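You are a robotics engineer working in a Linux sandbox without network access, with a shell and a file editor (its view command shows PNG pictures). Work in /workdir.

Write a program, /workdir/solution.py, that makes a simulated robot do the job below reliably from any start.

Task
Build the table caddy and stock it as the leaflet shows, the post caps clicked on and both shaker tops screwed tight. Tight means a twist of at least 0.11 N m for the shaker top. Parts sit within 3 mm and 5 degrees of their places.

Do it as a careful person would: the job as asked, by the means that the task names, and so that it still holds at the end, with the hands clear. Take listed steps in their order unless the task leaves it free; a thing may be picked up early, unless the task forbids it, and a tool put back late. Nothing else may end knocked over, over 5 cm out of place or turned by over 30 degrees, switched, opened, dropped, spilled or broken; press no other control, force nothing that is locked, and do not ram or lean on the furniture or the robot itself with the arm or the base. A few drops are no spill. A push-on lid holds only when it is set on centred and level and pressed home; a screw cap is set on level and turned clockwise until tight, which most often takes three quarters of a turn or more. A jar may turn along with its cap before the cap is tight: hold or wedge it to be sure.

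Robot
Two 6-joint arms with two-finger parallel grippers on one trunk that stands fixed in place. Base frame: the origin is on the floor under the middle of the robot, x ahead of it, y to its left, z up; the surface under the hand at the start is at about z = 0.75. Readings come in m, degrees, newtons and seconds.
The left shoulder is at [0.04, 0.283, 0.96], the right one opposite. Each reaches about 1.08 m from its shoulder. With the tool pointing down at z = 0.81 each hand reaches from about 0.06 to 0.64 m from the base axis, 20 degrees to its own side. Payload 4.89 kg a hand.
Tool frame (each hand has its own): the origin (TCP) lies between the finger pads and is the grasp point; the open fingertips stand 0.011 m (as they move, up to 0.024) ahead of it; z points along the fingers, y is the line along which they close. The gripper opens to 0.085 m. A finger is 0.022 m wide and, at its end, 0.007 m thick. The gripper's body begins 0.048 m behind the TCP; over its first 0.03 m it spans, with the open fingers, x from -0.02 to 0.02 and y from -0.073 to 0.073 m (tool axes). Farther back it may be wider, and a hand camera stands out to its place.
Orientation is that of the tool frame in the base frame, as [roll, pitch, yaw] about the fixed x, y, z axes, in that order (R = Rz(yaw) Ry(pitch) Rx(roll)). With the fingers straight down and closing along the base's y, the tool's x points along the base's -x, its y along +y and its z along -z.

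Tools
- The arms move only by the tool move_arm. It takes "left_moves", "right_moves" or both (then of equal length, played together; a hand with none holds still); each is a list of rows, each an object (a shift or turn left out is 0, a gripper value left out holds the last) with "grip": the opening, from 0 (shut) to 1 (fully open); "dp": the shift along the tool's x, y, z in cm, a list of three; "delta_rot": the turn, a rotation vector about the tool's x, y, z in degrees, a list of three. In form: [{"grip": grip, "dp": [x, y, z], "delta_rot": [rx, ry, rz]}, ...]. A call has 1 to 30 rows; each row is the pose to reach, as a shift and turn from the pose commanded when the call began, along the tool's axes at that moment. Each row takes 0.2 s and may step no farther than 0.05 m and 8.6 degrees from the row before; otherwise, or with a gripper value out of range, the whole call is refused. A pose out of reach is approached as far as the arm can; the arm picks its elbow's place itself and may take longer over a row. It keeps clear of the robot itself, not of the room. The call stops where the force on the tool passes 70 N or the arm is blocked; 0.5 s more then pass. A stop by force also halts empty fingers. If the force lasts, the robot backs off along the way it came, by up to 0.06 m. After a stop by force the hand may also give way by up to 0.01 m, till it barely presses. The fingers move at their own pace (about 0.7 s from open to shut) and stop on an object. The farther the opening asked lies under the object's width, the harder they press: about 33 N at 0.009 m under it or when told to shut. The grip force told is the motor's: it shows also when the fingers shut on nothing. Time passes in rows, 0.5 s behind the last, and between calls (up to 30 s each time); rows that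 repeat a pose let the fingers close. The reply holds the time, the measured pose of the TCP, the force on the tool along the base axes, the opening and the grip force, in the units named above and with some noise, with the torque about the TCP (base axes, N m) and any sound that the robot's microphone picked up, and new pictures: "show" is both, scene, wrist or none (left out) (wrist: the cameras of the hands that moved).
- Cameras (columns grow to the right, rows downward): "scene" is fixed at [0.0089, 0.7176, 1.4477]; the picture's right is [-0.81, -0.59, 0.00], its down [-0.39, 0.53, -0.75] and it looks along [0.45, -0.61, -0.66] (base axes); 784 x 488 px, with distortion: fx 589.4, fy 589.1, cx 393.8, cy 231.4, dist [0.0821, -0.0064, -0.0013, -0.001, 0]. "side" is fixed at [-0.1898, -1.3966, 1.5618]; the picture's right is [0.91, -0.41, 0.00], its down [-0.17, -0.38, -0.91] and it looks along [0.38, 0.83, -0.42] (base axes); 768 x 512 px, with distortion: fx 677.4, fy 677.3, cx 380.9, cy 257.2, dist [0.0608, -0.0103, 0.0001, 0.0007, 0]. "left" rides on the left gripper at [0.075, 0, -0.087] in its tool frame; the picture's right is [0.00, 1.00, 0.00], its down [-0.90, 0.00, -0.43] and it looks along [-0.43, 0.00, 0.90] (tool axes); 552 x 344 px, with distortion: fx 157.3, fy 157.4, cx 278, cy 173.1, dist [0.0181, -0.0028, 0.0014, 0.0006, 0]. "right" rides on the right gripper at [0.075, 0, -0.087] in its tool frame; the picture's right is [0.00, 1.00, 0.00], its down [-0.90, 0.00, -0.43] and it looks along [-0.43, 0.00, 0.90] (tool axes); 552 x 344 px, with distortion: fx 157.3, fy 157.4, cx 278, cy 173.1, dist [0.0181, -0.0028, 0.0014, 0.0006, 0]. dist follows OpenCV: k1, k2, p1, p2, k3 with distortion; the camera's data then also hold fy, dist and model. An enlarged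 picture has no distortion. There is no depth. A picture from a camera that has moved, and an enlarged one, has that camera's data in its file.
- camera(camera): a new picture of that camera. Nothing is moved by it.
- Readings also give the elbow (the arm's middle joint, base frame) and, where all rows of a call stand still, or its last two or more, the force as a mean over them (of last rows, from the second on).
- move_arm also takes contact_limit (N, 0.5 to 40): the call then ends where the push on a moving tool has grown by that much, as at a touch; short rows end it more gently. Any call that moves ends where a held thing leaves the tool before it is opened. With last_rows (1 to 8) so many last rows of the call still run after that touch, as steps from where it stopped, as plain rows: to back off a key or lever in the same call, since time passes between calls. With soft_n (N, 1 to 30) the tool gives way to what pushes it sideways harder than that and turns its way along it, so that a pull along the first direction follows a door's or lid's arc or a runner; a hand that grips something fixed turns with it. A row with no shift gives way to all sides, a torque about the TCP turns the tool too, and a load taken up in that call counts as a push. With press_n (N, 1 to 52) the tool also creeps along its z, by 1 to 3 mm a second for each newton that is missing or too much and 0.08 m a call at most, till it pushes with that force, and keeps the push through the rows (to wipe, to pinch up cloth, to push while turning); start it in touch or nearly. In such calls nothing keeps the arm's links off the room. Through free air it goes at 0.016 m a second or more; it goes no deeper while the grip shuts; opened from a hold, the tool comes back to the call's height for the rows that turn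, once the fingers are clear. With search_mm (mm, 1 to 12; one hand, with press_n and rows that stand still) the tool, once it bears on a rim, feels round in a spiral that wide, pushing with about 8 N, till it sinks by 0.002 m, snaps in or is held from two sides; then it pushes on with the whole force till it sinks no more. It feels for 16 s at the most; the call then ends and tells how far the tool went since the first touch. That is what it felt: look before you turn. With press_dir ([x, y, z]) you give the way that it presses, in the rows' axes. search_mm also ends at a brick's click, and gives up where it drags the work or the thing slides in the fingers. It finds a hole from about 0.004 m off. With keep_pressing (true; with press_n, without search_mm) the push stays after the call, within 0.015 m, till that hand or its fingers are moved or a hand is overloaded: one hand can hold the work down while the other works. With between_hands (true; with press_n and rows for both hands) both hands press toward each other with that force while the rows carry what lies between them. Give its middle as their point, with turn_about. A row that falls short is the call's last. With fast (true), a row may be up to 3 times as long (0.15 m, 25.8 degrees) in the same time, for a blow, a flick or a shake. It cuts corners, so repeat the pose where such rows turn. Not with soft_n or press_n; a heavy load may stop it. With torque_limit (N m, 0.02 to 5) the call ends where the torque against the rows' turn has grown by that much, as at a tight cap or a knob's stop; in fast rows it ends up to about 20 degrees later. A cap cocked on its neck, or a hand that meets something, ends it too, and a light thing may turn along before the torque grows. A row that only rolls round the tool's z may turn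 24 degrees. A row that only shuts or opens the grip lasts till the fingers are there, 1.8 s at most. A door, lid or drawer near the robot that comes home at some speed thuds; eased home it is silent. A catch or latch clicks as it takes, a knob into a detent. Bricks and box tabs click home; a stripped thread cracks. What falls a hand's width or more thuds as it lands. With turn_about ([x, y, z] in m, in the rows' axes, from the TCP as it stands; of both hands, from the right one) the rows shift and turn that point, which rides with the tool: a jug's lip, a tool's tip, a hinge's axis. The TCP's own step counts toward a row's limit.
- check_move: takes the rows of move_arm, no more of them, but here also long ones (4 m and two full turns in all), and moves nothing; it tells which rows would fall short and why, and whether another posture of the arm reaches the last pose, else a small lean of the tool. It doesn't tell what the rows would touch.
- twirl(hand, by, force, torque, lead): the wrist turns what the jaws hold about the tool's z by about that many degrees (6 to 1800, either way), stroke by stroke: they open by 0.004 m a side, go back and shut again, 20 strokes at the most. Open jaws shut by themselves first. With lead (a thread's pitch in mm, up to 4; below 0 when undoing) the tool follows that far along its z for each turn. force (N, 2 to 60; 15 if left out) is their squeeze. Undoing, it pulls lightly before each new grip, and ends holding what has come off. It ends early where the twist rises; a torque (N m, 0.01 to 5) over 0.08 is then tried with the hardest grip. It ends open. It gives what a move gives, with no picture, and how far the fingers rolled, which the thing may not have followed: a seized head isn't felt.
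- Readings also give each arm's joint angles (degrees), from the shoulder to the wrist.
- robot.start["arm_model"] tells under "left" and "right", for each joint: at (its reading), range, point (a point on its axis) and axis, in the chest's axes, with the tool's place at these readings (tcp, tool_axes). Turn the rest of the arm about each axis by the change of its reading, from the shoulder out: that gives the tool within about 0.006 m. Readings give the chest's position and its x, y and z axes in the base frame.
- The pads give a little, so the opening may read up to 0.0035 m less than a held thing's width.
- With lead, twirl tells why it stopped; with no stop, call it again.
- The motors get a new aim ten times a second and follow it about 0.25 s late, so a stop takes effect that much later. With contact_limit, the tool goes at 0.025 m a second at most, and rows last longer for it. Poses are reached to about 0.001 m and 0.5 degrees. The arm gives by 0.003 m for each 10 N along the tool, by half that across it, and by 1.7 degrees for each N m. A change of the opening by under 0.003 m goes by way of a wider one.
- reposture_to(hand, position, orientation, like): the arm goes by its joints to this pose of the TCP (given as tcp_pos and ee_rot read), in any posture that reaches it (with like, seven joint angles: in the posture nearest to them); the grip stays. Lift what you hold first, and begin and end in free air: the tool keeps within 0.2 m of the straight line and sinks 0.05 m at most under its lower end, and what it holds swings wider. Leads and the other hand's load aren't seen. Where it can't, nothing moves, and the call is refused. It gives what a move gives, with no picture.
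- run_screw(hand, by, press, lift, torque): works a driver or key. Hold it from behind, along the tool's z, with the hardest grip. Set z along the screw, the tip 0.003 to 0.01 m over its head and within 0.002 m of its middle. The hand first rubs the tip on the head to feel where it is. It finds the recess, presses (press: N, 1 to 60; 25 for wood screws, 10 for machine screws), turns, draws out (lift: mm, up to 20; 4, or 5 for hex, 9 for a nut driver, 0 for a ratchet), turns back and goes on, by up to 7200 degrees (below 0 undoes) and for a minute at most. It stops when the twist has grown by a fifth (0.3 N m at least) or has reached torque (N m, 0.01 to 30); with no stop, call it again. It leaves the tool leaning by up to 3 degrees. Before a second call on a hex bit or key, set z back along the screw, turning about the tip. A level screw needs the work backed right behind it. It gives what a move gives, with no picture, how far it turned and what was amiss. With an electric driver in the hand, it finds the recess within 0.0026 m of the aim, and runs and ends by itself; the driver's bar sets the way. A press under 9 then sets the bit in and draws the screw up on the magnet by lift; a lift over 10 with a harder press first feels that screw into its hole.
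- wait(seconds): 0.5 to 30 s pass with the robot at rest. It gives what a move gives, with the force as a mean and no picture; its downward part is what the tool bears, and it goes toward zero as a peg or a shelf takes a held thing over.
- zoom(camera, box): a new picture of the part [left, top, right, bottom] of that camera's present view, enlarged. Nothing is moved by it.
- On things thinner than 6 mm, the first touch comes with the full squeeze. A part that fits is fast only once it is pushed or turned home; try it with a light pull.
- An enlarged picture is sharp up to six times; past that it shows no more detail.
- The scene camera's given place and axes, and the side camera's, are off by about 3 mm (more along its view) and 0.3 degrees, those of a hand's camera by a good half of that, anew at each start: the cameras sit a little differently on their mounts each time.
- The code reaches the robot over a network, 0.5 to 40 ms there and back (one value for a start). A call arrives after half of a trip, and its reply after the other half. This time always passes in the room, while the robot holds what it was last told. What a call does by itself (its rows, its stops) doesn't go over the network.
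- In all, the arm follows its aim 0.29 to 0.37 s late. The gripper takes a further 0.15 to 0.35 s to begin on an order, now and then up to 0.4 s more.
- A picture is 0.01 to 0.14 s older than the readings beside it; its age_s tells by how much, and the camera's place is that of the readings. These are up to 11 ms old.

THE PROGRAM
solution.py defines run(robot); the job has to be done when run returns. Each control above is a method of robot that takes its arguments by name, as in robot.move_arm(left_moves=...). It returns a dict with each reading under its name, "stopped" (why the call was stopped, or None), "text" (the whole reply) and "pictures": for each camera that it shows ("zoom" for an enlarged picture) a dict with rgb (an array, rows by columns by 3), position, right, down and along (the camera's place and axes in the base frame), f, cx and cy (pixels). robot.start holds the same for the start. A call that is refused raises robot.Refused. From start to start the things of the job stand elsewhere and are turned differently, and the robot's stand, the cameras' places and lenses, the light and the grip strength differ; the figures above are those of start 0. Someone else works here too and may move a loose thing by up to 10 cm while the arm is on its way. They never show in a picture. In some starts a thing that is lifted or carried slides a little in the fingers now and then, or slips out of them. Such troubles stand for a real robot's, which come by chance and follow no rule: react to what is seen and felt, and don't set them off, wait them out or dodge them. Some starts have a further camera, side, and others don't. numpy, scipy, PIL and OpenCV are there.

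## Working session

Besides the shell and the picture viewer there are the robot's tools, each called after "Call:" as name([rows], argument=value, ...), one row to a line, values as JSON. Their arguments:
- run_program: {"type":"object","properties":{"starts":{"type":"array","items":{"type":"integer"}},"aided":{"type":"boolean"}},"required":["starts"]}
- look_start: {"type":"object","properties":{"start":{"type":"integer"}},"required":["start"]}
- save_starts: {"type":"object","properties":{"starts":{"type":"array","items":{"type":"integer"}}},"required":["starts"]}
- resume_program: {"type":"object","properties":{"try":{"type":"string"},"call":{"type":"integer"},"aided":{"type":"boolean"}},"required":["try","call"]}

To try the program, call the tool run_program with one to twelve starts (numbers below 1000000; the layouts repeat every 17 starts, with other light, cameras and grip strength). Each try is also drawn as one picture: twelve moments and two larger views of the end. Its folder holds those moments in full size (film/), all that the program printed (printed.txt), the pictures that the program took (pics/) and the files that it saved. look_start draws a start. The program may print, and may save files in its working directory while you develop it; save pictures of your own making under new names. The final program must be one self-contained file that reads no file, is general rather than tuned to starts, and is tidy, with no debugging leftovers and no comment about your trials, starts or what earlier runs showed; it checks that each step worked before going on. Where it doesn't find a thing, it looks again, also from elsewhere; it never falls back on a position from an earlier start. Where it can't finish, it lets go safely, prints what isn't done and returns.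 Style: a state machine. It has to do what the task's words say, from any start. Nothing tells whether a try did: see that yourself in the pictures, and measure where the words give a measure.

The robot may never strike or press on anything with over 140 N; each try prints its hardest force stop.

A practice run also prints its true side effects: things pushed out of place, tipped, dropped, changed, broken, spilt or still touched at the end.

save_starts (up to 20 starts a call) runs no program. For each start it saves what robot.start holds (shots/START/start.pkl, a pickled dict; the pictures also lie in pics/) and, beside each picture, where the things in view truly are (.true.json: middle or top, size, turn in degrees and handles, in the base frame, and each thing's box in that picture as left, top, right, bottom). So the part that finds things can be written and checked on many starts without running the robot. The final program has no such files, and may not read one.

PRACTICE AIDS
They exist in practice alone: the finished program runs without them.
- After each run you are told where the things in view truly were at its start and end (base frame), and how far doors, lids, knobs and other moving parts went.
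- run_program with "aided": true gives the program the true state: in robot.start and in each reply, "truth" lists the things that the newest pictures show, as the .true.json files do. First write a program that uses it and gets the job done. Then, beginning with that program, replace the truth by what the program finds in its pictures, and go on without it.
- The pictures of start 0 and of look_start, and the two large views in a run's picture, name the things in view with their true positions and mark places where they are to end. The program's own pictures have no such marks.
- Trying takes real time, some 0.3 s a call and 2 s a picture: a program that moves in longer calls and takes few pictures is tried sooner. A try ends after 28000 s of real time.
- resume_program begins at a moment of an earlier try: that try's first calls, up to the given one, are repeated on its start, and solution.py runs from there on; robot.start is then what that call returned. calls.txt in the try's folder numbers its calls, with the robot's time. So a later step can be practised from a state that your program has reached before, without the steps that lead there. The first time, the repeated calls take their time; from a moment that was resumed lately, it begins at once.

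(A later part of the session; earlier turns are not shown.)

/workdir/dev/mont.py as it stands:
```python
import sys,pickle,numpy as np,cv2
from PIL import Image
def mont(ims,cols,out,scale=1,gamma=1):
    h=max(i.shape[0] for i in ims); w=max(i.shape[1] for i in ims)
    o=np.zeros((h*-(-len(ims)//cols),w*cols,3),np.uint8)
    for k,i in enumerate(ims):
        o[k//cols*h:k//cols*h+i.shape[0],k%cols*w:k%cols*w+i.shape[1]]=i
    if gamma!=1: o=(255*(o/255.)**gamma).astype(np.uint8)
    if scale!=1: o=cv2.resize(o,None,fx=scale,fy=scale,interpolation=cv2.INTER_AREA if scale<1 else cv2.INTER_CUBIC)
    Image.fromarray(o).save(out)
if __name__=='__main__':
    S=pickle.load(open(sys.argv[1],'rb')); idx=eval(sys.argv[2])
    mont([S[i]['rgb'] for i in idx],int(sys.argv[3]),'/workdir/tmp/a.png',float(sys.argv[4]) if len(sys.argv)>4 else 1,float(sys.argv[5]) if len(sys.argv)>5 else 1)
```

```bash
cd /workdir; ls runs | tail -8; ls runs/036_start0; cat dev/x17.py; cat runs/036_start0/log.txt | cut -c1-230 | head -120
```

```text
029_start0
030_start0
031_start0
032_start0
033_start0
034_start0
035_start0
036_start0
calls.txt
ck
film
film.png
log.txt
pics
printed.txt
rec
solution.py
def potyaw(job,arm,pot):
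    nominal=job.base.pose@pot.seat
    view=job.peek(arm,at(pot.pose,.06*Z),.04)
    starts=[nominal@spin(Z,t) for t in range(0,-37,-9)]
    r=best_fit(pot.kind.shape,starts,[view],freedom((1,1,.3),(.01,.01,5)),job.screens(pot),(8,5,3))
    return 'pot %s sup %.2f n %d'%(rel(nominal,r.pose),r.support,r.count)
def screw(self,arm,pot,seat):
    top,grasp=arm.load,SETTING_GRASPS[TOP][0]
    start,degrees=self.free_arc(arm,top,grasp,seat)
    total=0; N=22
    _print('deg',degrees,potyaw(self,arm,pot))
    for k in range(9):
        A=arm.aim
        if total>400:
            arm.play([A]*6,press_n=N); _print(' pressed',desc(arm.tcp),fm(arm)); 
            for j in range(int(degrees//15)):
                A=arm.aim
                ok=arm.play([A@spin(Z,y) for y in (3,6,9,12,15,15,15,15)],press_n=N); total+=15
                _print('  ',total,ok,desc(arm.tcp),fm(arm),potyaw(self,arm,pot) if j%2 or arm.moment[2]>.08 else '')
                if arm.moment[2]>.2: 
                    arm.follow(moved(arm.tcp,3*MM*Z)); _print('after',fm(arm),potyaw(self,arm,pot)); self.release(arm); self.withdraw(arm); raise SystemExit
        else:
            ok=arm.play([A@spin(Z,y) for y in np.linspace(0,degrees,17)],press_n=5); total+=degrees
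            _print(total,ok,desc(arm.tcp),fm(arm),potyaw(self,arm,pot))
        arm.grip(grasp.width+.007)
        arm.play([blend(arm.aim,start,share) for share in np.linspace(0,1,2+int(degrees/7.5))[1:]]+[start])
        arm.grip(0); top.grasp=grasp
    raise SystemExit
Fitter.screw_tight=screw
_run=run
def run(robot):
    try: _run(robot)
    except SystemExit: pass
== 668 choose 1078s real 736 cpu 2 
== 668 take 1078s real 736 cpu 2 shaker top
 > seize shaker top right cost 3.0 open 49 tool (314.8 -13.3 782.8) yaw -107.1 tilt 161.9 grasp (0.0 0.0 29.6) yaw 180.0 tilt 180.0
    669 1082.5 l 15   True [ 379.6  547.4 1097.1] err [-0.4 -2.6 -2.9] [-0.5 -0.1 -0.1] F=[-0.5  0.4 -0.4] M=[ 0.    0.01 -0.02] w=45.8 
    670 1086.5 r 16 w49  True [312.5   6.6 849.7] err [-2.5 -1.8  0.4] [-0.1 -0.   0.2] F=[ 0.  -0.1 -0.2] M=[-0.04  0.01  0.  ] w=49.4 
 > 671 still_there TOP sup 0.66 n 130 d=(-0.4 0.4 -0.1) r=(-0.1 0.1 0.3) (314.9 -23.1 754.8) yaw 150.2 tilt 18.1 
    672 1090.8 r 18  contact=4 True [316.7 -12.3 782.9] err [1.9 1.  0.1] [-0.1  0.1  0. ] F=[ 0.   1.  -0.5] M=[0.04 0.   0.  ] w=49.4 
    673 1091.7 r 1   True [315.8 -12.7 783.1] err [1.  0.6 0.3] [0.  0.  0.1] F=[ 0.   0.6 -0.2] M=[-0.02  0.    0.02] w=49.4 
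    674 1093.1 r 1 w0  True [315.9 -12.7 783.2] err [1.1 0.6 0.4] [0.  0.  0.1] F=[ 0.7 -0.5 -0.4] M=[-0.05  0.05  0.01] w=34.3 
    675 1095.1 r 6   True [315.3 -12.3 831. ] err [0.5 1.  0.2] [-0.1  0.1  0.1] F=[-0.1 -0.2  0.3] M=[0.   0.01 0.02] w=34.3 
== 675 carry 1095s real 748 cpu 2 shaker top
    676 1100.5 r 22   True [454.6 212.6 949.3] err [0.  0.7 0.9] [ 0.2 -0.2  0. ] F=[-0.6 -0.2  0.3] M=[-0.01  0.02 -0.02] w=34.3 
== 676 fit 1100s real 753 cpu 3 shaker top
 > 677 refit_load TOP sup 0.82 n 112 d=(-1.0 -0.3 0.5) r=(-0.5 -0.2 -0.0) (456.5 213.0 919.7) yaw -180.0 tilt 0.7 
    678 1101.8 r 2   True [454.  212.1 949.9] err [0.5 0.2 1. ] [ 0.2 -0.3  0. ] F=[-0.8 -0.2 -0.2] M=[-0.01  0.    0.01] w=34.3 
    679 1106.1 r 18  contact=3 True [455.  212.6 877.7] err [ 1.5  0.7 -0.2] [ 0.2 -0.3  0. ] F=[ 0.2  0.1 -0.4] M=[ 0.   -0.02 -0.03] w=33.6 
    680 1108.2 r 8  contact=3 False [454.6 212.6 868.7] err [1.1 0.7 4.8] [ 0.2 -0.3  0. ] F=[-0.4 -0.6  1.3] M=[-0.01 -0.04 -0.02] w=33.6 stopped in row 8 (right hand): the force on the tool changed by as much as was asked; the c
    681 1110.5 r 8  press_n=4 True [454.6 212.9 868.5] err [ 0.   0.3 -0.2] [-0.1 -0.  -0. ] F=[-0.7  0.   3.3] M=[-0.09  0.02  0.02] w=33.6 
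    682 1111.5 r 2   True [454.6 212.9 868.5] err [0. 0. 0.] [0. 0. 0.] F=[-0.8 -0.1  3.9] M=[-0.09 -0.03 -0.03] w=33.6 
    684 1115.8 r 17  press_n=5 True [455.2 212.2 868.3] err [ 0.6 -0.7 -0.2] [-0.1 -0.2  0.3] F=[ 1.8 -0.1  4.5] M=[-0.08 -0.08  0.05] w=33.6 
    686 1117.5 r 1 w42  True [455.3 212.2 868.3] err [0.1 0.  0. ] [-0.1  0.1 -0. ] F=[0.5 0.3 0.2] M=[ 0.02  0.01 -0.02] w=41.7 
    687 1120.2 r 10   True [455.4 212.2 860.6] err [ 0.   0.3 -3.2] [-0.1  0.1 -0.5] F=[ 1.2 -1.1  0.3] M=[0.02 0.01 0.01] w=41.7 
    688 1122.4 r 1 w0  True [455.6 211.8 860.7] err [ 0.2 -0.1 -3.1] [ 0.2  0.3 -0.5] F=[-0.9 -0.6 -0.4] M=[-0.01 -0.03  0.  ] w=33.8 
    689 1126.4 r 17  press_n=5 True [455.4 212.9 860.2] err [ 0.   1.  -3.6] [ 0.3 -0.  -0.3] F=[0.9 1.4 5. ] M=[ 0.04 -0.25  0.04] w=33.8 
    691 1128.2 r 1 w42  True [455.3 212.9 860.2] err [-0.1  0.   0. ] [ 0.1 -0.1 -0. ] F=[-0.3  0.5 -0.3] M=[-0.01  0.    0.01] w=41.8 
    692 1130.9 r 10   True [455.  212.1 861.4] err [-0.4  0.2 -2.4] [-0.3  0.3 -0.2] F=[ 0.9 -0.3 -0.2] M=[-0.01  0.03 -0.02] w=41.8 
    693 1132.8 r 1 w0  True [455.  212.1 861.3] err [-0.4  0.2 -2.5] [-0.2  0.3 -0.2] F=[ 0.  -0.4  0.2] M=[ 0.04 -0.03 -0.01] w=34.1 
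    694 1136.9 r 17  press_n=5 True [454.9 212.3 861. ] err [-0.5  0.4 -2.8] [0.  0.4 0.1] F=[-1.1  0.3  3.3] M=[ 0.13 -0.02  0.  ] w=34.1 
    696 1138.8 r 1 w42  True [454.9 212.2 861. ] err [ 0.  -0.1  0. ] [ 0.1 -0.1 -0. ] F=[-0.3 -0.5  0.3] M=[-0.01 -0.01 -0.04] w=41.9 
    697 1141.5 r 10   True [455.8 211.3 861. ] err [ 0.4 -0.6 -2.8] [-0.4  0.  -0.2] F=[-0.9  0.1 -0.2] M=[ 0.02 -0.02 -0.03] w=41.9 
    698 1143.5 r 1 w0  True [455.8 211.4 861.1] err [ 0.4 -0.5 -2.7] [-0.4  0.  -0.3] F=[-0.3 -0.1  0.4] M=[-0.02  0.03 -0.02] w=34.0 
    699 1147.5 r 17  press_n=5 True [455.9 211.3 860.6] err [ 0.5 -0.6 -3.2] [-0.4  0.2  0. ] F=[ 0.7 -0.6  5. ] M=[-0.07  0.06  0.04] w=34.0 
    701 1149.3 r 1 w42  True [455.8 211.2 860.7] err [-0.1 -0.1  0.1] [0. 0. 0.] F=[-0.7  0.7 -1. ] M=[ 0.   -0.01  0.04] w=42.2 
    702 1152.0 r 10   True [455.3 211.9 861.6] err [-0.1  0.  -2.2] [-0.2 -0.2 -0.5] F=[ 0.2  0.4 -0.5] M=[ 0.03 -0.04 -0.01] w=42.2 
    703 1153.3 r 1 w0  True [455.3 212.  861.7] err [-0.1  0.1 -2.1] [-0.2 -0.2 -0.5] F=[-0.4  0.1 -0.9] M=[ 0.    0.   -0.02] w=33.9 
    704 1157.3 r 17  press_n=5 True [455.8 212.1 861.4] err [ 0.4  0.2 -2.4] [-0.1 -0.2 -0.3] F=[-0.5 -0.2  4.8] M=[-0.14  0.16  0.01] w=33.9 
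    706 1159.1 r 1 w42  True [455.8 212.1 861.4] err [0. 0. 0.] [-0.1  0.1 -0. ] F=[0.8 0.1 0.3] M=[ 0.04 -0.05 -0.01] w=42.1 
    707 1161.8 r 10   True [455.2 211.7 861.9] err [-0.2 -0.2 -1.9] [ 0.   0.  -0.2] F=[-0.9 -0.4  1.4] M=[-0.01  0.02 -0.01] w=42.1 
    708 1164.0 r 1 w0  True [455.2 211.8 862.1] err [-0.2 -0.1 -1.7] [ 0.   0.  -0.2] F=[0.5 0.3 1.1] M=[ 0.02  0.03 -0.02] w=34.0 
    709 1168.0 r 17  press_n=5 True [455.7 212.3 861.8] err [ 0.3  0.4 -2. ] [-0.   0.1 -0.1] F=[-0.1  0.1  5.7] M=[-0.1   0.1   0.01] w=34.0 
    711 1170.5 r 1 w42  True [455.6 212.2 861.9] err [-0.1 -0.1  0.1] [0. 0. 0.] F=[-0.1 -0.3 -1.4] M=[ 0.02 -0.03  0.  ] w=41.8 
    712 1173.2 r 10   True [454.6 211.4 861.4] err [-0.8 -0.5 -2.4] [ 0.   0.  -0.1] F=[-1.2  0.3 -0.1] M=[-0.02  0.03 -0.01] w=41.8 
    713 1175.3 r 1 w0  True [454.6 211.5 861.4] err [-0.8 -0.4 -2.4] [ 0.1  0.  -0.1] F=[-0.1 -0.2 -0.3] M=[0.01 0.03 0.01] w=33.6 
    714 1179.4 r 17  press_n=5 True [455.2 212.1 861. ] err [-0.2  0.2 -2.8] [ 0.3 -0.1  0. ] F=[-0.7  1.1  5. ] M=[-0.13  0.12  0.04] w=33.6 
    716 1181.2 r 1 w42  True [455.1 212.  861.1] err [-0.1 -0.1  0.1] [0. 0. 0.] F=[-0.1  0.1  0. ] M=[0.02 0.03 0.  ] w=42.1 
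    717 1183.8 r 10   True [455.3 211.9 861.1] err [-0.1  0.  -2.7] [ 0.  -0.1  0.1] F=[0.  0.2 0.9] M=[-0.01  0.01  0.03] w=42.1 
    718 1185.1 r 1 w0  True [455.3 211.8 861.1] err [-0.1 -0.1 -2.7] [ 0.  -0.1  0.1] F=[0.5 0.2 0.1] M=[ 0.02  0.   -0.02] w=33.4 
    719 1187.0 r 6  press_n=22 True [455.5 211.9 860.8] err [ 0.1  0.  -3. ] [ 0.1 -0.3  0.1] F=[-2.8 -4.3 22.3] M=[-0.13  0.06  0.04] w=33.4 
    720 1189.3 r 8  press_n=22 True [455.6 212.1 860.6] err [ 0.1  0.2 -0.2] [-0.1 -0.1 -0.1] F=[-0.7 -2.6 21.6] M=[-0.08  0.01 -0.01] w=33.4 
    721 1191.5 r 8  press_n=22 True [455.9 212.2 860.3] err [ 0.3  0.1 -0.3] [-0.1  0.3  0.3] F=[-2.7 -1.  20.9] M=[-0.05  0.03 -0.01] w=33.4 
    723 1193.9 r 8  press_n=22 True [456.  212.5 859.7] err [ 0.1  0.3 -0.6] [ 0.2  0.1 -0. ] F=[-2.7 -1.3 23.9] M=[-0.09  0.1   0.01] w=33.4 
    724 1196.2 r 8  press_n=22 True [456.1 212.6 859.3] err [ 0.1  0.1 -0.4] [ 0.1 -0.2 -0.1] F=[-2.7 -0.5 21.7] M=[-0.07  0.06 -0.02] w=33.4 
    726 1197.8 r 1 w42  True [456.  212.7 859.4] err [-0.1  0.1  0.1] [0. 0. 0.] F=[-0.5  0.8  0.6] M=[ 0.    0.03 -0.02] w=42.0 
    727 1200.5 r 10   True [454.8 211.1 855.9] err [-0.6 -0.8 -7.9] [-0.1  0.2 -0.4] F=[-1.   0.6  6.2] M=[-0.05  0.04 -0.03] w=42.2 
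    728 1201.9 r 1 w0  True [455.1 211.6 857. ] err [-0.3 -0.3 -6.8] [-0.1  0.1 -0.2] F=[-0.3  0.3  8.6] M=[ 0.   -0.02 -0.04] w=34.9 
    729 1203.8 r 6  press_n=22 True [455.  211.6 856.9] err [-0.4 -0.3 -6.9] [-0.1  0.1 -0.2] F=[-1.7 -2.2 20.5] M=[-0.11  0.04 -0.02] w=34.9 
    730 1206.1 r 8  press_n=22 True [455.8 212.3 856.9] err [0.8 0.7 0. ] [ 0.1 -0.   0.5] F=[ 1.5 -0.4 20.9] M=[-0.11 -0.02  0.22] w=34.9 
    732 1207.2 r 2   True [455.8 212.3 856.9] err [ 0.  0. -3.] [-0.1  0.   0. ] F=[ 2.2  1.4 16.3] M=[-0.03 -0.06  0.14] w=34.9 
    734 1209.2 r 1 w40  True [455.7 212.1 856.9] err [-0.1 -0.2 -3. ] [-0.1  0.   0. ] F=[ 0.2 -1.2  0.1] M=[ 0.    0.03 -0.03] w=39.8 
    735 1212.4 r 12   True [453.6 210.  968.8] err [ -2.4  -2.  -11.1] [-0.3  0.4 -0.5] F=[ 0.1  0.3 -0.3] M=[0. 0. 0.] w=39.8 
END 1212s real 914 cpu 4 base (480.7 126.9 749.5) yaw -90.0 tilt 0.1
  final divider d=(-1.3 0.2 0.0) r=(-0.0 0.0 0.0)
  final divider d=(-0.7 0.7 0.0) r=(-0.0 -0.0 0.4)
  final end board d=(0.3 -0.6 -0.5) r=(-0.1 0.0 -0.1)
  final end board d=(-0.6 0.6 -0.2) r=(0.0 -0.0 -0.0)
  final long board d=(-0.5 -0.2 0.3) r=(0.2 0.0 -0.0)
  final long board d=(0.2 0.2 0.4) r=(0.1 0.0 -0.0)
  final handle d=(0.1 -0.3 -0.2) r=(-0.2 -0.0 -0.3)
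  final chilli pot d=(-1.3 0.8 0.5) r=(-0.0 -0.0 -0.3)
  final toothpick pot d=(-0.4 0.7 1.0) r=(-0.0 -0.0 0.1)
  final salt pot d=(-0.7 0.2 0.6) r=(-0.0 0.1 0.4)
  final pepper pot d=(0.6 -0.1 0.5) r=(-0.1 -0.1 1.1)
  final post cap d=(0.1 0.5 0.8) r=(0.0 0.0 0.3)
  final post cap d=(0.6 0.4 1.0) r=(-0.0 0.0 2.4)
  final post cap d=(0.1 0.2 1.2) r=(0.0 0.0 -8.4)
  final post cap d=(0.4 0.1 1.3) r=(-0.0 -0.0 -7.8)
```

View /workdir/runs/036_start0/film.png

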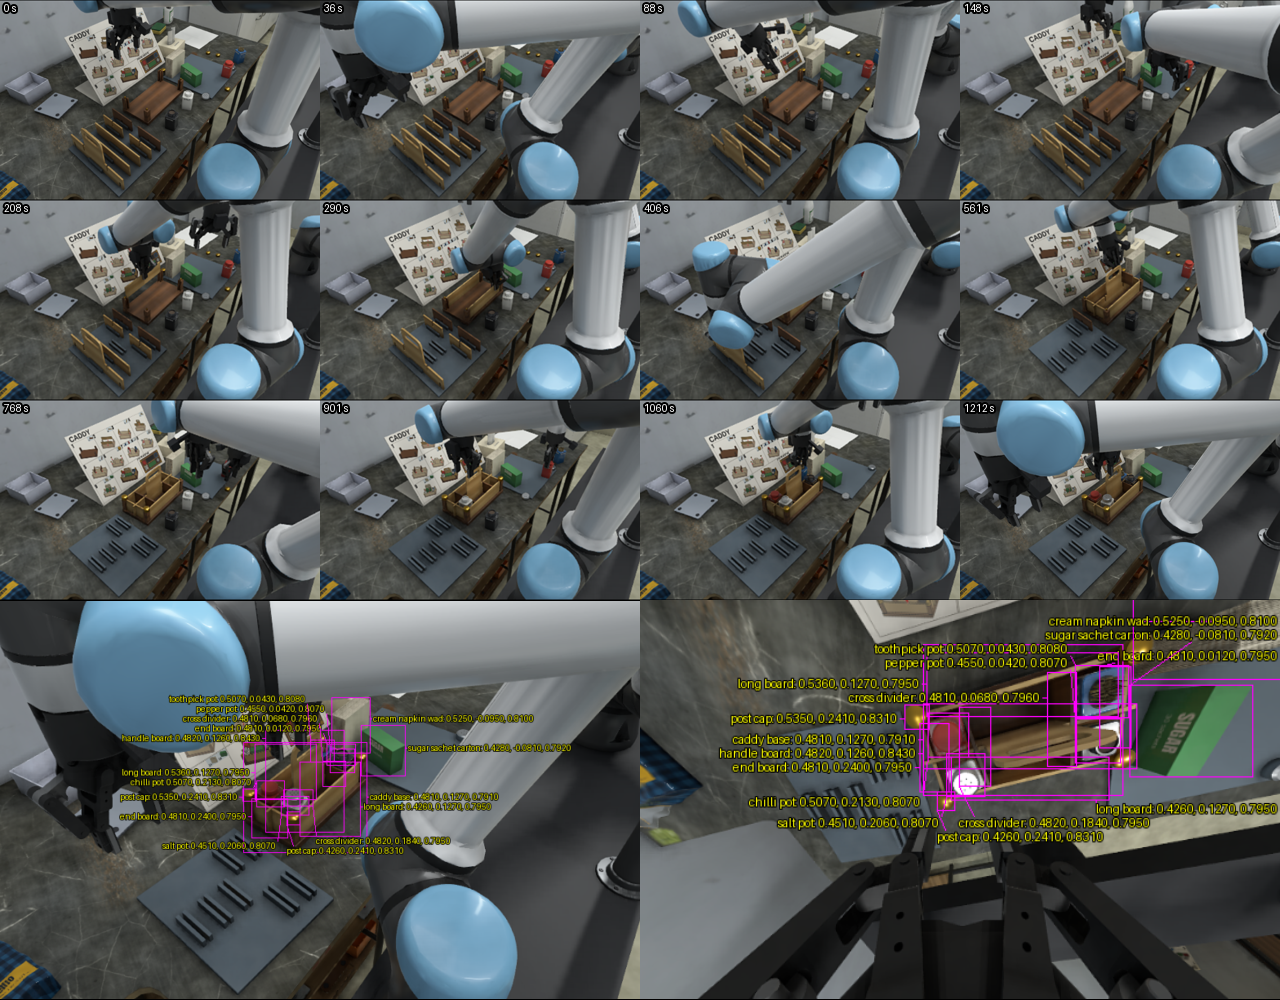

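```bash
cd /workdir; cat runs/036_start0/printed.txt | cut -c1-200; ls runs/036_start0/pics | grep png | tail -16 | tr '\n' ' '; cat dev/pics.py
```

```text
resume /workdir/runs/034_start0/ck/0668_choose_1077.6.pkl
deg 60.0 pot d=(-1.1 -1.1 -0.7) r=(0.0 -0.0 -0.1) sup 0.40 n 43
60.0 True (455.2 212.2 868.3) yaw -59.7 tilt 179.1 F=[ 1.8 -0.1  4.5] M=[-0.08 -0.08  0.05] w=33.6 pot d=(-0.2 0.7 -0.0) r=(0.0 -0.0 -0.6) sup 0.63 n 29
120.0 True (455.4 212.9 860.2) yaw -59.9 tilt 179.6 F=[0.9 1.4 5. ] M=[ 0.04 -0.25  0.04] w=33.8 pot d=(-0.4 1.5 -0.0) r=(-0.0 0.0 -6.7) sup 0.76 n 7
180.0 True (454.9 212.3 861.0) yaw -59.5 tilt 179.6 F=[-1.1  0.3  3.3] M=[ 0.13 -0.02  0.  ] w=34.1 pot d=(0.2 0.6 -0.0) r=(0.0 -0.0 -9.3) sup 0.74 n 8
240.0 True (455.9 211.3 860.6) yaw -59.6 tilt 179.6 F=[ 0.7 -0.6  5. ] M=[-0.07  0.06  0.04] w=34.0 pot d=(1.4 0.3 -0.1) r=(-0.0 0.0 -8.3) sup 0.73 n 8
300.0 True (455.8 212.1 861.4) yaw -59.9 tilt 179.8 F=[-0.5 -0.2  4.8] M=[-0.14  0.16  0.01] w=33.9 pot d=(-0.1 1.3 -0.0) r=(-0.0 0.0 -11.7) sup 0.87 n 7
360.0 True (455.7 212.3 861.8) yaw -59.7 tilt 179.9 F=[-0.1  0.1  5.7] M=[-0.1   0.1   0.01] w=34.0 pot d=(1.2 1.2 -0.1) r=(0.0 -0.0 -11.2) sup 0.68 n 10
420.0 True (455.2 212.1 861.0) yaw -59.6 tilt 179.6 F=[-0.7  1.1  5. ] M=[-0.13  0.12  0.04] w=33.6 pot d=(-0.3 0.7 0.0) r=(0.0 -0.0 -20.0) sup 0.59 n 9
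 pressed (455.5 211.9 860.8) yaw 0.5 tilt 179.6 F=[-2.8 -4.3 22.3] M=[-0.13  0.06  0.04] w=33.4
   435.0 True (455.6 212.1 860.6) yaw -14.6 tilt 179.6 F=[-0.7 -2.6 21.6] M=[-0.08  0.01 -0.01] w=33.4 
   450.0 True (455.9 212.2 860.3) yaw -29.3 tilt 179.9 F=[-2.7 -1.  20.9] M=[-0.05  0.03 -0.01] w=33.4 pot d=(-0.8 0.8 -0.6) r=(-0.0 0.0 -14.5) sup 0.49 n 25
   465.0 True (456.0 212.5 859.7) yaw -44.3 tilt 179.8 F=[-2.7 -1.3 23.9] M=[-0.09  0.1   0.01] w=33.4 
   480.0 True (456.1 212.6 859.3) yaw -59.4 tilt 179.6 F=[-2.7 -0.5 21.7] M=[-0.07  0.06 -0.02] w=33.4 pot d=(1.5 -0.4 -0.1) r=(-0.0 0.0 -26.1) sup 0.55 n 9
 pressed (455.0 211.6 856.9) yaw 0.2 tilt 179.9 F=[-1.7 -2.2 20.5] M=[-0.11  0.04 -0.02] w=34.9
   495.0 True (455.8 212.3 856.9) yaw -14.3 tilt 179.9 F=[ 1.5 -0.4 20.9] M=[-0.11 -0.02  0.22] w=34.9 pot d=(-0.2 -1.5 0.1) r=(-0.0 0.0 -30.5) sup 0.19 n 83
after F=[ 2.2  1.4 16.3] M=[-0.03 -0.06  0.14] w=34.9 pot d=(-0.3 -1.7 -0.1) r=(-0.0 0.0 -30.2) sup 0.20 n 83
721_zoom.png 724_zoom.png 730_zoom.png 736_zoom.png 738_zoom.png 744_zoom.png 749_zoom.png 754_zoom.png 759_zoom.png 764_zoom.png 770_zoom.png 777_zoom.png 780_zoom.png 786_zoom.png 788_zoom.png import sys,glob; sys.path.insert(0,'/workdir/dev')
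from mont import *
run=sorted(glob.glob('/workdir/runs/%s*'%sys.argv[1]))[0]; F=sorted(glob.glob(run+'/pics/*.png'),key=lambda f:int(f.split('/')[-1].split('_')[0]))
sel=sys.argv[2]
F=eval('F['+sel+']') if ':' in sel else [f for n in eval('['+sel+']') for f in F if int(f.split('/')[-1].split('_')[0])==n]
print([f.split('/')[-1] for f in F])
mont([np.array(Image.open(f).convert('RGB')) for f in F],int(sys.argv[3]),'/workdir/tmp/a.png',float(sys.argv[4]) if len(sys.argv)>4 else 1,0.8)
```

```bash
cd /workdir; python3 dev/pics.py 036 "724,730,736,738,744,749,754,759,764,770,777,780,786,788" 4 0.6
```

```text
['724_zoom.png', '730_zoom.png', '736_zoom.png', '738_zoom.png', '744_zoom.png', '749_zoom.png', '754_zoom.png', '759_zoom.png', '764_zoom.png', '770_zoom.png', '777_zoom.png', '780_zoom.png', '786_zoom.png', '788_zoom.png']
```

View /workdir/tmp/a.png

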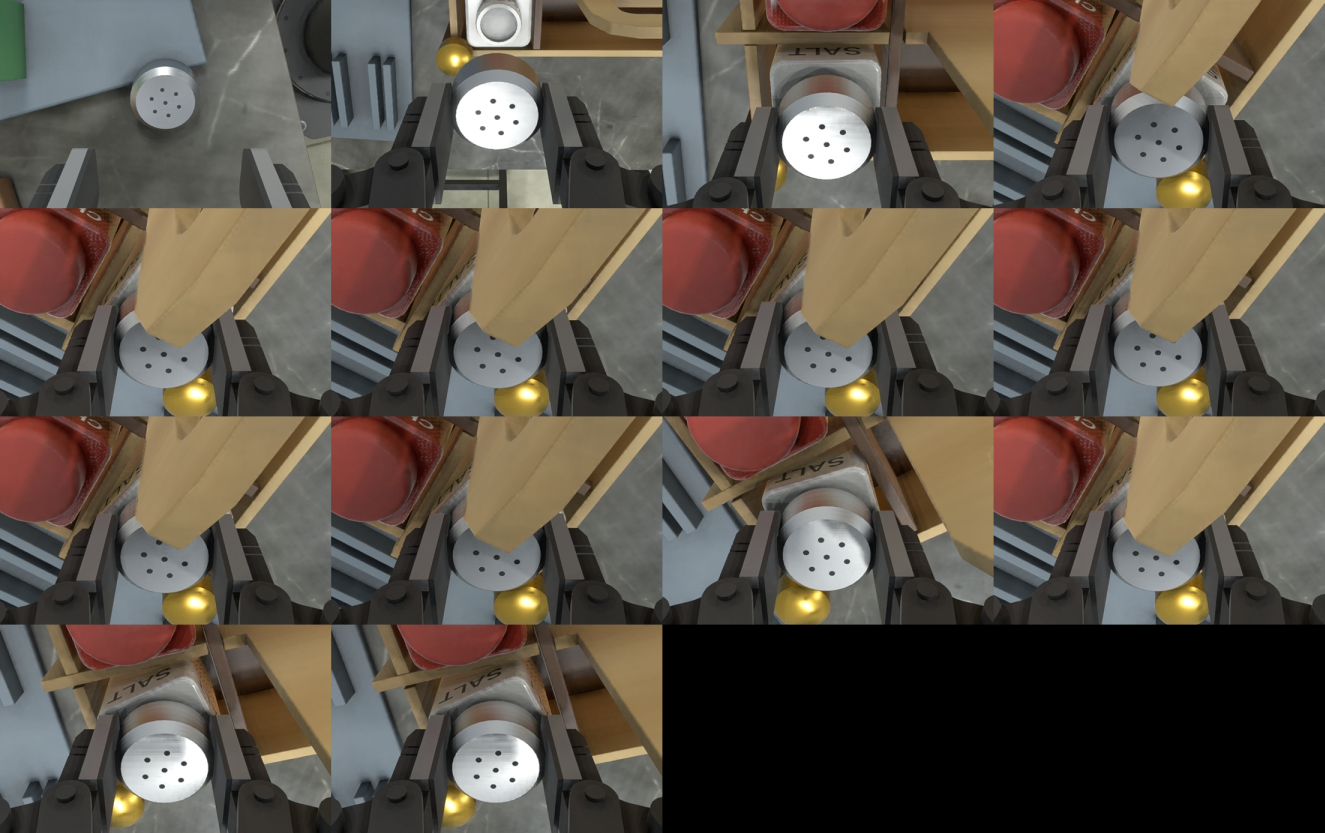

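```bash
cd /workdir; grep -v "^    " runs/034_start0/log.txt | grep "^==\|^!!" | awk '{printf "%s %s %s %s %s| ", $2,$3,$4,$9,$10} END{print ""}' | cut -c1-3800; cat dev/lg.sh
```

```text
0 survey 0s  | 76 count 91s  | 124 choose 168s  | 124 take 168s long board| 134 carry 189s long board| 135 fit 193s long board| 151 choose 216s long board| 151 take 216s long board| 161 carry 238s long board| 163 fit 246s long board| 179 Trouble: the go down| 179 recover 266s long board| 183 carry 271s long board| 184 fit 273s long board| 200 choose 294s long board| 200 inspect 294s  | 206 choose 299s  | 206 take 299s end board| 216 carry 318s end board| 217 fit 322s end board| 233 choose 346s end board| 233 take 346s end board| 243 carry 362s end board| 244 fit 365s end board| 260 choose 386s end board| 260 inspect 386s  | 266 choose 390s  | 266 take 390s handle | 276 carry 409s handle | 277 fit 413s handle | 293 Trouble: the down to| 293 recover 431s handle | 297 carry 437s handle | 298 fit 438s handle | 325 Trouble: the down to| 325 recover 470s handle | 329 carry 476s handle | 330 fit 478s handle | 355 choose 510s handle | 355 inspect 510s  | 361 choose 514s  | 361 take 514s divider | 368 Trouble: the its way| 368 recover 526s divider | 372 take 532s divider | 382 carry 547s divider | 383 fit 551s divider | 406 choose 585s divider | 406 take 585s divider | 416 carry 601s divider | 417 fit 604s divider | 440 choose 638s divider | 440 inspect 638s  | 446 choose 643s  | 446 take 643s post cap| 452 carry 657s post cap| 454 fit 664s post cap| sound 458 heard:  | 461 choose 675s post cap| 461 take 675s post cap| 464 Trouble: the its way| 464 recover 685s post cap| 468 take 690s post cap| 475 Trouble: the its way| 475 recover 701s post cap| 479 take 706s post cap| 489 carry 721s post cap|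 491 fit 729s post cap| sound 499 heard:  | 502 choose 744s post cap| 502 take 744s post cap| 507 Trouble: the its way| 507 recover 763s post cap| 511 take 768s post cap| 521 carry 783s post cap| 522 fit 786s post cap| sound 530 heard:  | 533 choose 800s post cap| 533 take 800s post cap| 539 carry 812s post cap| 540 fit 817s post cap| sound 544 heard:  | 547 choose 829s post cap| 547 inspect 829s  | 554 adjust 838s  | 562 inspect 856s  | 568 choose 860s  | 568 take 860s salt pot| 574 carry 873s salt pot| 575 fit 878s salt pot| 581 choose 893s salt pot| 581 take 893s chilli pot| 584 Trouble: the its way| 584 recover 901s chilli pot| 588 take 906s chilli pot| 598 carry 921s chilli pot| 600 fit 930s chilli pot| 610 choose 948s chilli pot| 610 take 948s pepper pot| 617 carry 966s pepper pot| 618 fit 972s pepper pot| 624 choose 988s pepper pot| 624 take 988s toothpick pot| 630 carry 999s toothpick pot| 633 fit 1011s toothpick pot| 634 carry 1011s toothpick pot| 639 choose 1021s toothpick pot| 639 take 1021s toothpick pot| 650 carry 1043s toothpick pot| 651 fit 1047s toothpick pot| 661 choose 1068s toothpick pot| 661 inspect 1068s  | 668 choose 1078s  | 668 take 1078s shaker top| 675 carry 1096s shaker top| 676 fit 1102s shaker top| 749 choose 1260s shaker top| 749 take 1260s shaker top| 755 Trouble: the its way| 755 recover 1279s shaker top| 759 take 1284s shaker top| 769 carry 1302s shaker top| 771 fit 1312s shaker top| 880 choose 1521s shaker top| 880 inspect 1521s  | 886 adjust 1526s  | 886 Trouble: the place and| 886 recover 1526s  | 890 choose 1533s  | 890 inspect 1533s  | 896 adjust 1537s  | 896 Trouble: the place and| 896 recover 1537s  | 900 choose 1544s  | 900 inspect 1544s  | 906 adjust 1549s  | 906 Trouble: the place and| 906 recover 1549s  | 910 choose 1556s  | 910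 inspect 1556s  | 916 adjust 1561s  | 916 Trouble: the place and| 916 recover 1561s  | 920 choose 1568s  | 920 inspect 1568s  | 926 adjust 1572s  | 926 Trouble: the place and| 926 recover 1572s  | 930 choose 1579s  | 930 inspect 1579s  | 936 adjust 1584s  | 936 Trouble: the place and| 936 recover 1584s  | 940 choose 1591s  | 940 inspect 1591s  | 946 Trouble: the on its| 946 recover 1
#!/bin/bash
# lg.sh RUN from to : log lines for call range
awk -v a=$2 -v b=$3 '{n=0; for(i=1;i<=3;i++) if($i ~ /^[0-9]+$/){n=$i;break} if(n) last=n; if(last>=a && last<=b) print}' /workdir/runs/$1*/log.txt | sed -e 's/  */ /g' -e 's/\[ /[/g' -e 's/stopped in row \([0-9]*\) ([a-z]* hand): /STOP\1 /' -e 's/the force on the tool changed by as much.*/touch/' | cut -c1-${4:-190}
```

```bash
cd /workdir; dev/lg.sh 034 163 179 150; echo; dev/lg.sh 034 277 355 150 | awk 'NR<=48'
```

```text
 163 245.9 l 15 True [423.3 51.1 913.3] err [-1.9 -0.5 0.2] [-0.3 0.1 0.2] F=[0.5 0.5 0.9] M=[-0.06 0.01 0.02] w=4.9 
== 163 fit 246s real 188 cpu 50 long board
 164 250.1 r 15 True [684.9 -90.5 1066.1] err [-3.3 1.9 2.7] [-0.1 -0.2 -0. ] F=[-0.7 0.4 0.4] M=[-0.05 0. 0.03] w=85.4 
 > 166 refit_base BASE sup 0.60 n 1111 d=(-0.5 1.3 -0.1) r=(0.0 -0.0 -0.0) (481.5 125.6 749.6) yaw -90.4 tilt 0.0 
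 > 168 refit_load LONG sup 0.69 n 191 d=(-0.2 0.5 -1.6) r=(0.4 -0.1 -0.1) (424.0 124.9 855.9) yaw -90.3 tilt 0.5 
 169 251.6 l 2 True [426.3 51.9 912.9] err [-0.1 0.2 -0.4] [-0.1 0.1 -0.4] F=[-0.1 0.3 -0.3] M=[-0.01 0.06 -0.03] w=4.9 
 170 253.8 l 8 contact=4 True [427.1 52.2 882.6] err [0.7 0.5 1. ] [0.1 -0.2 -0.1] F=[-0.3 -0.9 0.1] M=[-0.06 -0.01 0. ] w=4.9 
 171 255.1 l 3 True [427.5 52.2 882.4] err [0.9 0.3 0.5] [0.1 -0.1 -0. ] F=[-0.2 -0.3 0.4] M=[-0.05 0.03 0.02] w=4.9 
 172 256.4 l 3 True [427.7 52. 881.3] err [1.3 0.3 0.8] [0.1 -0.1 -0.1] F=[0. 0.1 0.5] M=[-0.02 -0.02 0.01] w=4.9 
 173 257.7 l 3 True [427. 51.6 879.1] err [0.6 -0.1 -0.3] [0.1 -0.1 -0.1] F=[0.8 -0.4 0. ] M=[-0.02 -0.04 -0.02] w=4.9 
 174 258.9 l 3 True [427. 51.6 879.2] err [0.6 -0.1 0.9] [0.1 -0.1 -0.1] F=[-0.7 0.6 -0.1] M=[-0.02 0.01 -0.01] w=4.9 
 175 260.2 l 3 True [427. 51.5 878.8] err [0.6 -0.2 1.6] [0. -0.1 -0.1] F=[0.3 0.4 3. ] M=[0.06 0.02 0.07] w=4.9 
 176 261.5 l 3 True [426.3 52.5 878.9] err [0.2 0.5 0.2] [0.1 -0.1 -0.1] F=[0.5 -0.5 0. ] M=[-0.04 0. 0.01] w=4.9 
 177 262.8 l 3 True [426.5 52.5 877.8] err [0.4 0.5 0.2] [0.1 -0.1 -0.1] F=[-0.7 -0.7 0.2] M=[0.02 0.03 0.02] w=4.9 
 178 264.1 l 3 True [426.2 52.4 877.2] err [0.1 0.4 0.7] [0.1 -0. -0.1] F=[-1.4 -0.5 1.9] M=[0.01 0.05 0.02] w=4.9 
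 179 266.2 l 14 contact=6 False [425.4 51. 854.3] err [-0.7 -1. 32.2] [0.5 -0.1 -0.2] F=[-1. -1.8 -1.5] M=[0.02 0.07 -0.06] w=4.9 STOP8 touch
!! 179 Trouble: the long board does not go down to its place.
== 179 recover 266s real 205 cpu 51 long board

 277 413.2 l 17 True [478.3 127.8 982.3] err [-1.9 1.1 0.7] [-0.1 -0.1 0.1] F=[0.1 -1. 0. ] M=[-0.03 0.02 -0.02] w=4.6 
== 277 fit 413s real 319 cpu 61 handle
 278 414.6 r 3 True [689.6 -90.2 1096.1] err [0.2 0.7 1.7] [-0.1 -0.2 -0. ] F=[-0.2 -0.2 -1. ] M=[0.01 0. -0.02] w=85.4 
 > 280 refit_base BASE sup 0.55 n 633 d=(-0.6 0.8 0.0) r=(0.0 0.0 -0.0) (481.1 127.2 749.6) yaw -90.3 tilt 0.0 
 > 282 refit_load HANDLE sup 0.68 n 450 d=(0.3 0.2 -0.3) r=(0.2 -0.3 0.1) (478.8 127.1 852.0) yaw -90.1 tilt 0.5 
 283 416.0 l 2 True [481.8 126.6 981.8] err [0.5 -0.4 -0.4] [0. 0.1 -0.2] F=[-0.3 0.3 -0.2] M=[0.03 0. -0.01] w=4.6 
 284 419.5 l 14 contact=4 True [483.4 126.1 928.5] err [2.1 -0.9 1. ] [0. 0.1 -0.2] F=[0.2 0.1 -1.5] M=[-0.02 0. 0.01] w=4.6 
 285 420.8 l 3 True [483.4 126.1 928.7] err [0.4 -0.2 0.4] [-0. -0.1 -0. ] F=[0.2 -0.5 -0.1] M=[0.03 0.04 -0.03] w=4.6 
 286 422.1 l 3 True [481.3 126.8 926.4] err [0. -0.2 0. ] [0. 0.1 0.3] F=[0.4 -0.8 -1.9] M=[-0.01 0.01 -0.02] w=4.6 
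 287 423.4 l 3 True [481.4 126.9 925. ] err [0.1 -0.1 -0.3] [0. 0.1 0.3] F=[0.4 0. 0.5] M=[0. -0.01 -0.01] w=4.6 
 288 424.6 l 3 True [481.9 127.7 923.9] err [0.6 0.7 -0.3] [0. 0.1 0.3] F=[0. 0.4 -0.7] M=[0. 0.02 -0.02] w=4.6 
 289 425.9 l 3 True [481.7 126.6 922.9] err [0.4 -0.4 -0.2] [0.3 -0.4 -0.2] F=[0.1 -1.2 0.2] M=[0. -0.02 -0.03] w=4.6 
 290 427.2 l 3 True [481.3 127.1 923.1] err [0. 0.1 1.1] [0.1 -0.3 -0.2] F=[0. -0.8 1.6] M=[0.19 -0.05 -0.06] w=4.6 
 291 428.5 l 3 True [481.3 127. 923.5] err [0.3 -0.3 0. ] [-0. -0.3 -0.2] F=[-0.1 -0.2 0.6] M=[0.15 -0.04 -0.04] w=4.6 
 292 429.8 l 3 True [480.7 126.7 923. ] err [-0.3 -0.6 0.6] [0.2 -0.4 -0.3] F=[1. 0.3 1.8] M=[0.24 -0.08 -0.08] w=4.6 
 293 430.9 l 7 contact=6 False [480.3 125.7 920.9] err [-0.7 -1.6 25.4] [-0.4 -0.4 -0.2] F=[1.4 -4.7 -1.7] M=[-0.21 -0.06 -0.02] w=4.6 STOP3 touch
!! 293 Trouble: the handle does not go down to its place.
== 293 recover 431s real 336 cpu 61 handle
 294 431.8 l 1 w0 True [480.4 126.1 921.3] err [0.1 0.4 0.4] [-0.1 0.3 0.1] F=[0.3 -2.9 -1.4] M=[-0.31 -0.08 0. ] w=4.6 
 295 434.7 l 11 True [481.2 126.9 1036.4] err [0.9 1.2 1.5] [0.4 0.4 0. ] F=[-0.1 -0.5 -0.7] M=[0.03 -0.02 -0.01] w=4.6 
 296 435.6 r 1 w85 True [689.8 -90.5 1096.2] err [0.2 -0.2 0.4] [-0. -0. -0.] F=[0.5 0. 0.3] M=[-0.04 0.04 -0.03] w=85.4 
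 297 436.7 r 2 True [689.8 -90.5 1096.2] err [0.2 -0.2 0.4] [-0. -0. -0.] F=[-0.4 -0.5 0.7] M=[0.01 -0.02 0. ] w=85.4 
== 297 carry 437s real 341 cpu 62 handle
 298 438.3 l 4 True [481.8 125.3 980.3] err [0.5 -1.7 -1.7] [0. -0.1 0.3] F=[-0.3 0.2 -1. ] M=[0.02 0. 0.02] w=4.6 
== 298 fit 438s real 342 cpu 62 handle
 299 439.7 r 3 True [689.6 -90.4 1093.8] err [-0.6 -0.1 0.6] [-0.1 -0.2 -0. ] F=[-0.1 0. -0.2] M=[0.02 0. 0. ] w=85.4 
 > 301 refit_base BASE sup 0.54 n 641 d=(-0.2 0.2 -0.0) r=(0.0 0.0 -0.0) (481.3 127.4 749.6) yaw -90.4 tilt 0.1 
 > 303 refit_load HANDLE sup 0.70 n 451 d=(-2.4 -0.0 0.2) r=(0.0 1.4 0.0) (481.8 127.9 850.1) yaw -90.0 tilt 1.4 
 304 441.2 l 2 True [481.2 128.5 980.6] err [-0.2 0.6 0. ] [-0. 0.1 -0.1] F=[0. 0.5 -0.9] M=[0.01 -0.02 -0.02] w=4.6 
 305 444.7 l 14 contact=4 True [481.8 128.4 929.4] err [0.4 0.5 2. ] [-0. 0.1 -0.1] F=[0.2 -0.1 -1.9] M=[-0.01 0.03 0. ] w=4.6 
 306 446.0 l 3 True [481.8 128.4 929.4] err [0.1 0.1 0.4] [-0. 0. -0.] F=[0. -0.1 -0.7] M=[0. 0.01 0. ] w=4.6 
 307 447.2 l 3 True [480.9 128. 926.1] err [-0.5 0.1 -0.2] [-0. 0.2 0.3] F=[-0.3 -0.7 -0.4] M=[0.04 -0.01 0. ] w=4.6 
 308 448.5 l 3 True [481.6 128.4 925. ] err [0.2 0.5 -0.2] [-0. 0.1 0.4] F=[-0.1 -0.6 -1.1] M=[-0.01 -0.01 -0.01] w=4.6 
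 309 449.8 l 3 True [481.1 127.8 924.4] err [-0.3 -0.1 0.3] [-0.1 -0.2 0.1] F=[0.6 0. 0.7] M=[-0.12 0. 0.04] w=4.6 
 310 451.1 l 3 True [481.2 127.8 923.9] err [-0.2 -0.1 0.9] [-0.3 -0.2 0.1] F=[-0.2 1.7 2.1] M=[-0.22 0.02 0.01] w=4.6 
 311 452.4 l 3 True [481.2 127.7 924.2] err [0. -0.4 -0.3] [-0.1 -0.2 0.1] F=[-0.7 0.5 0.8] M=[-0.12 0.01 -0.01] w=4.6 
 312 453.6 l 3 True [480.6 128.5 923.8] err [-0.6 0.4 0.4] [-0.2 -0.2 0.2] F=[-0.3 0.5 2.1] M=[-0.21 -0.05 0.01] w=4.6 
 313 454.9 l 3 True [481.7 127.4 924.3] err [0.2 -0. -0.6] [-0. 0.1 0.1] F=[0.8 0.2 0.9] M=[-0.14 -0.02 0.06] w=4.6 
 314 456.2 l 3 True [482.1 128. 925. ] err [0.3 -0.4 -0.9] [0.3 0.2 0. ] F=[-0.2 0.1 -0.8] M=[0.03 -0.02 0.01] w=4.6 
 315 457.5 l 3 True [482.5 128.1 924.4] err [0.7 -0.3 -0.4] [-0. 0.2 0. ] F=[0.1 0.1 1.3] M=[-0.16 0.01 -0.01] w=4.6 
 316 458.8 l 3 True [480.3 127.9 925.8] err [-0.5 0.1 -0.1] [0.3 0.2 0. ] F=[-0.2 -0.1 -1.2] M=[-0.01 -0.01 -0.01] w=4.6 
 317 460.0 l 3 True [481.3 128.2 924.5] err [0.5 0.4 -0.3] [0.2 0.2 0. ] F=[-0.2 0.9 -0.8] M=[-0.03 0.02 -0.02] w=4.6 
 318 461.3 l 3 True [481. 128.3 923.2] err [0.2 0.5 -0.5] [0.2 0.2 0. ] F=[-0.5 -0.1 -0.6] M=[-0.03 0.01 -0.03] w=4.6 
 319 462.6 l 3 True [481. 128.1 922.7] err [0.2 0.3 0.1] [0.3 0.2 0. ] F=[-1.1 -1.2 0.8] M=[0.01 -0.01 0.02] w=4.6 
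 320 463.9 l 3 True [481.1 127.8 922.4] err [0.3 0. 0.9] [0.4 -0.1 0.1] F=[-1.3 -1.7 4.7] M=[0.28 0.01 0.05] w=4.6 
 321 465.1 l 3 True [482.1 127.7 922.7] err [-0. 0.2 -0.3] [0.2 -0. 0.2] F=[-0.5 0. 1.1] M=[0.17 0.1 0.07] w=4.6 
 322 466.4 l 3 True [481.1 129. 924.3] err [-0.1 0.3 -0.2] [-0.2 -0.2 0.1] F=[0.6 -1.3 -0.4] M=[-0.04 0.01 0.03] w=4.6 
 323 467.7 l 3 True [481. 128.7 923.3] err [-0.2 -0. -0.1] [-0.1 -0.1 0.1] F=[0.5 -0.4 0.4] M=[-0.02 -0.01 -0.01] w=4.6 
```

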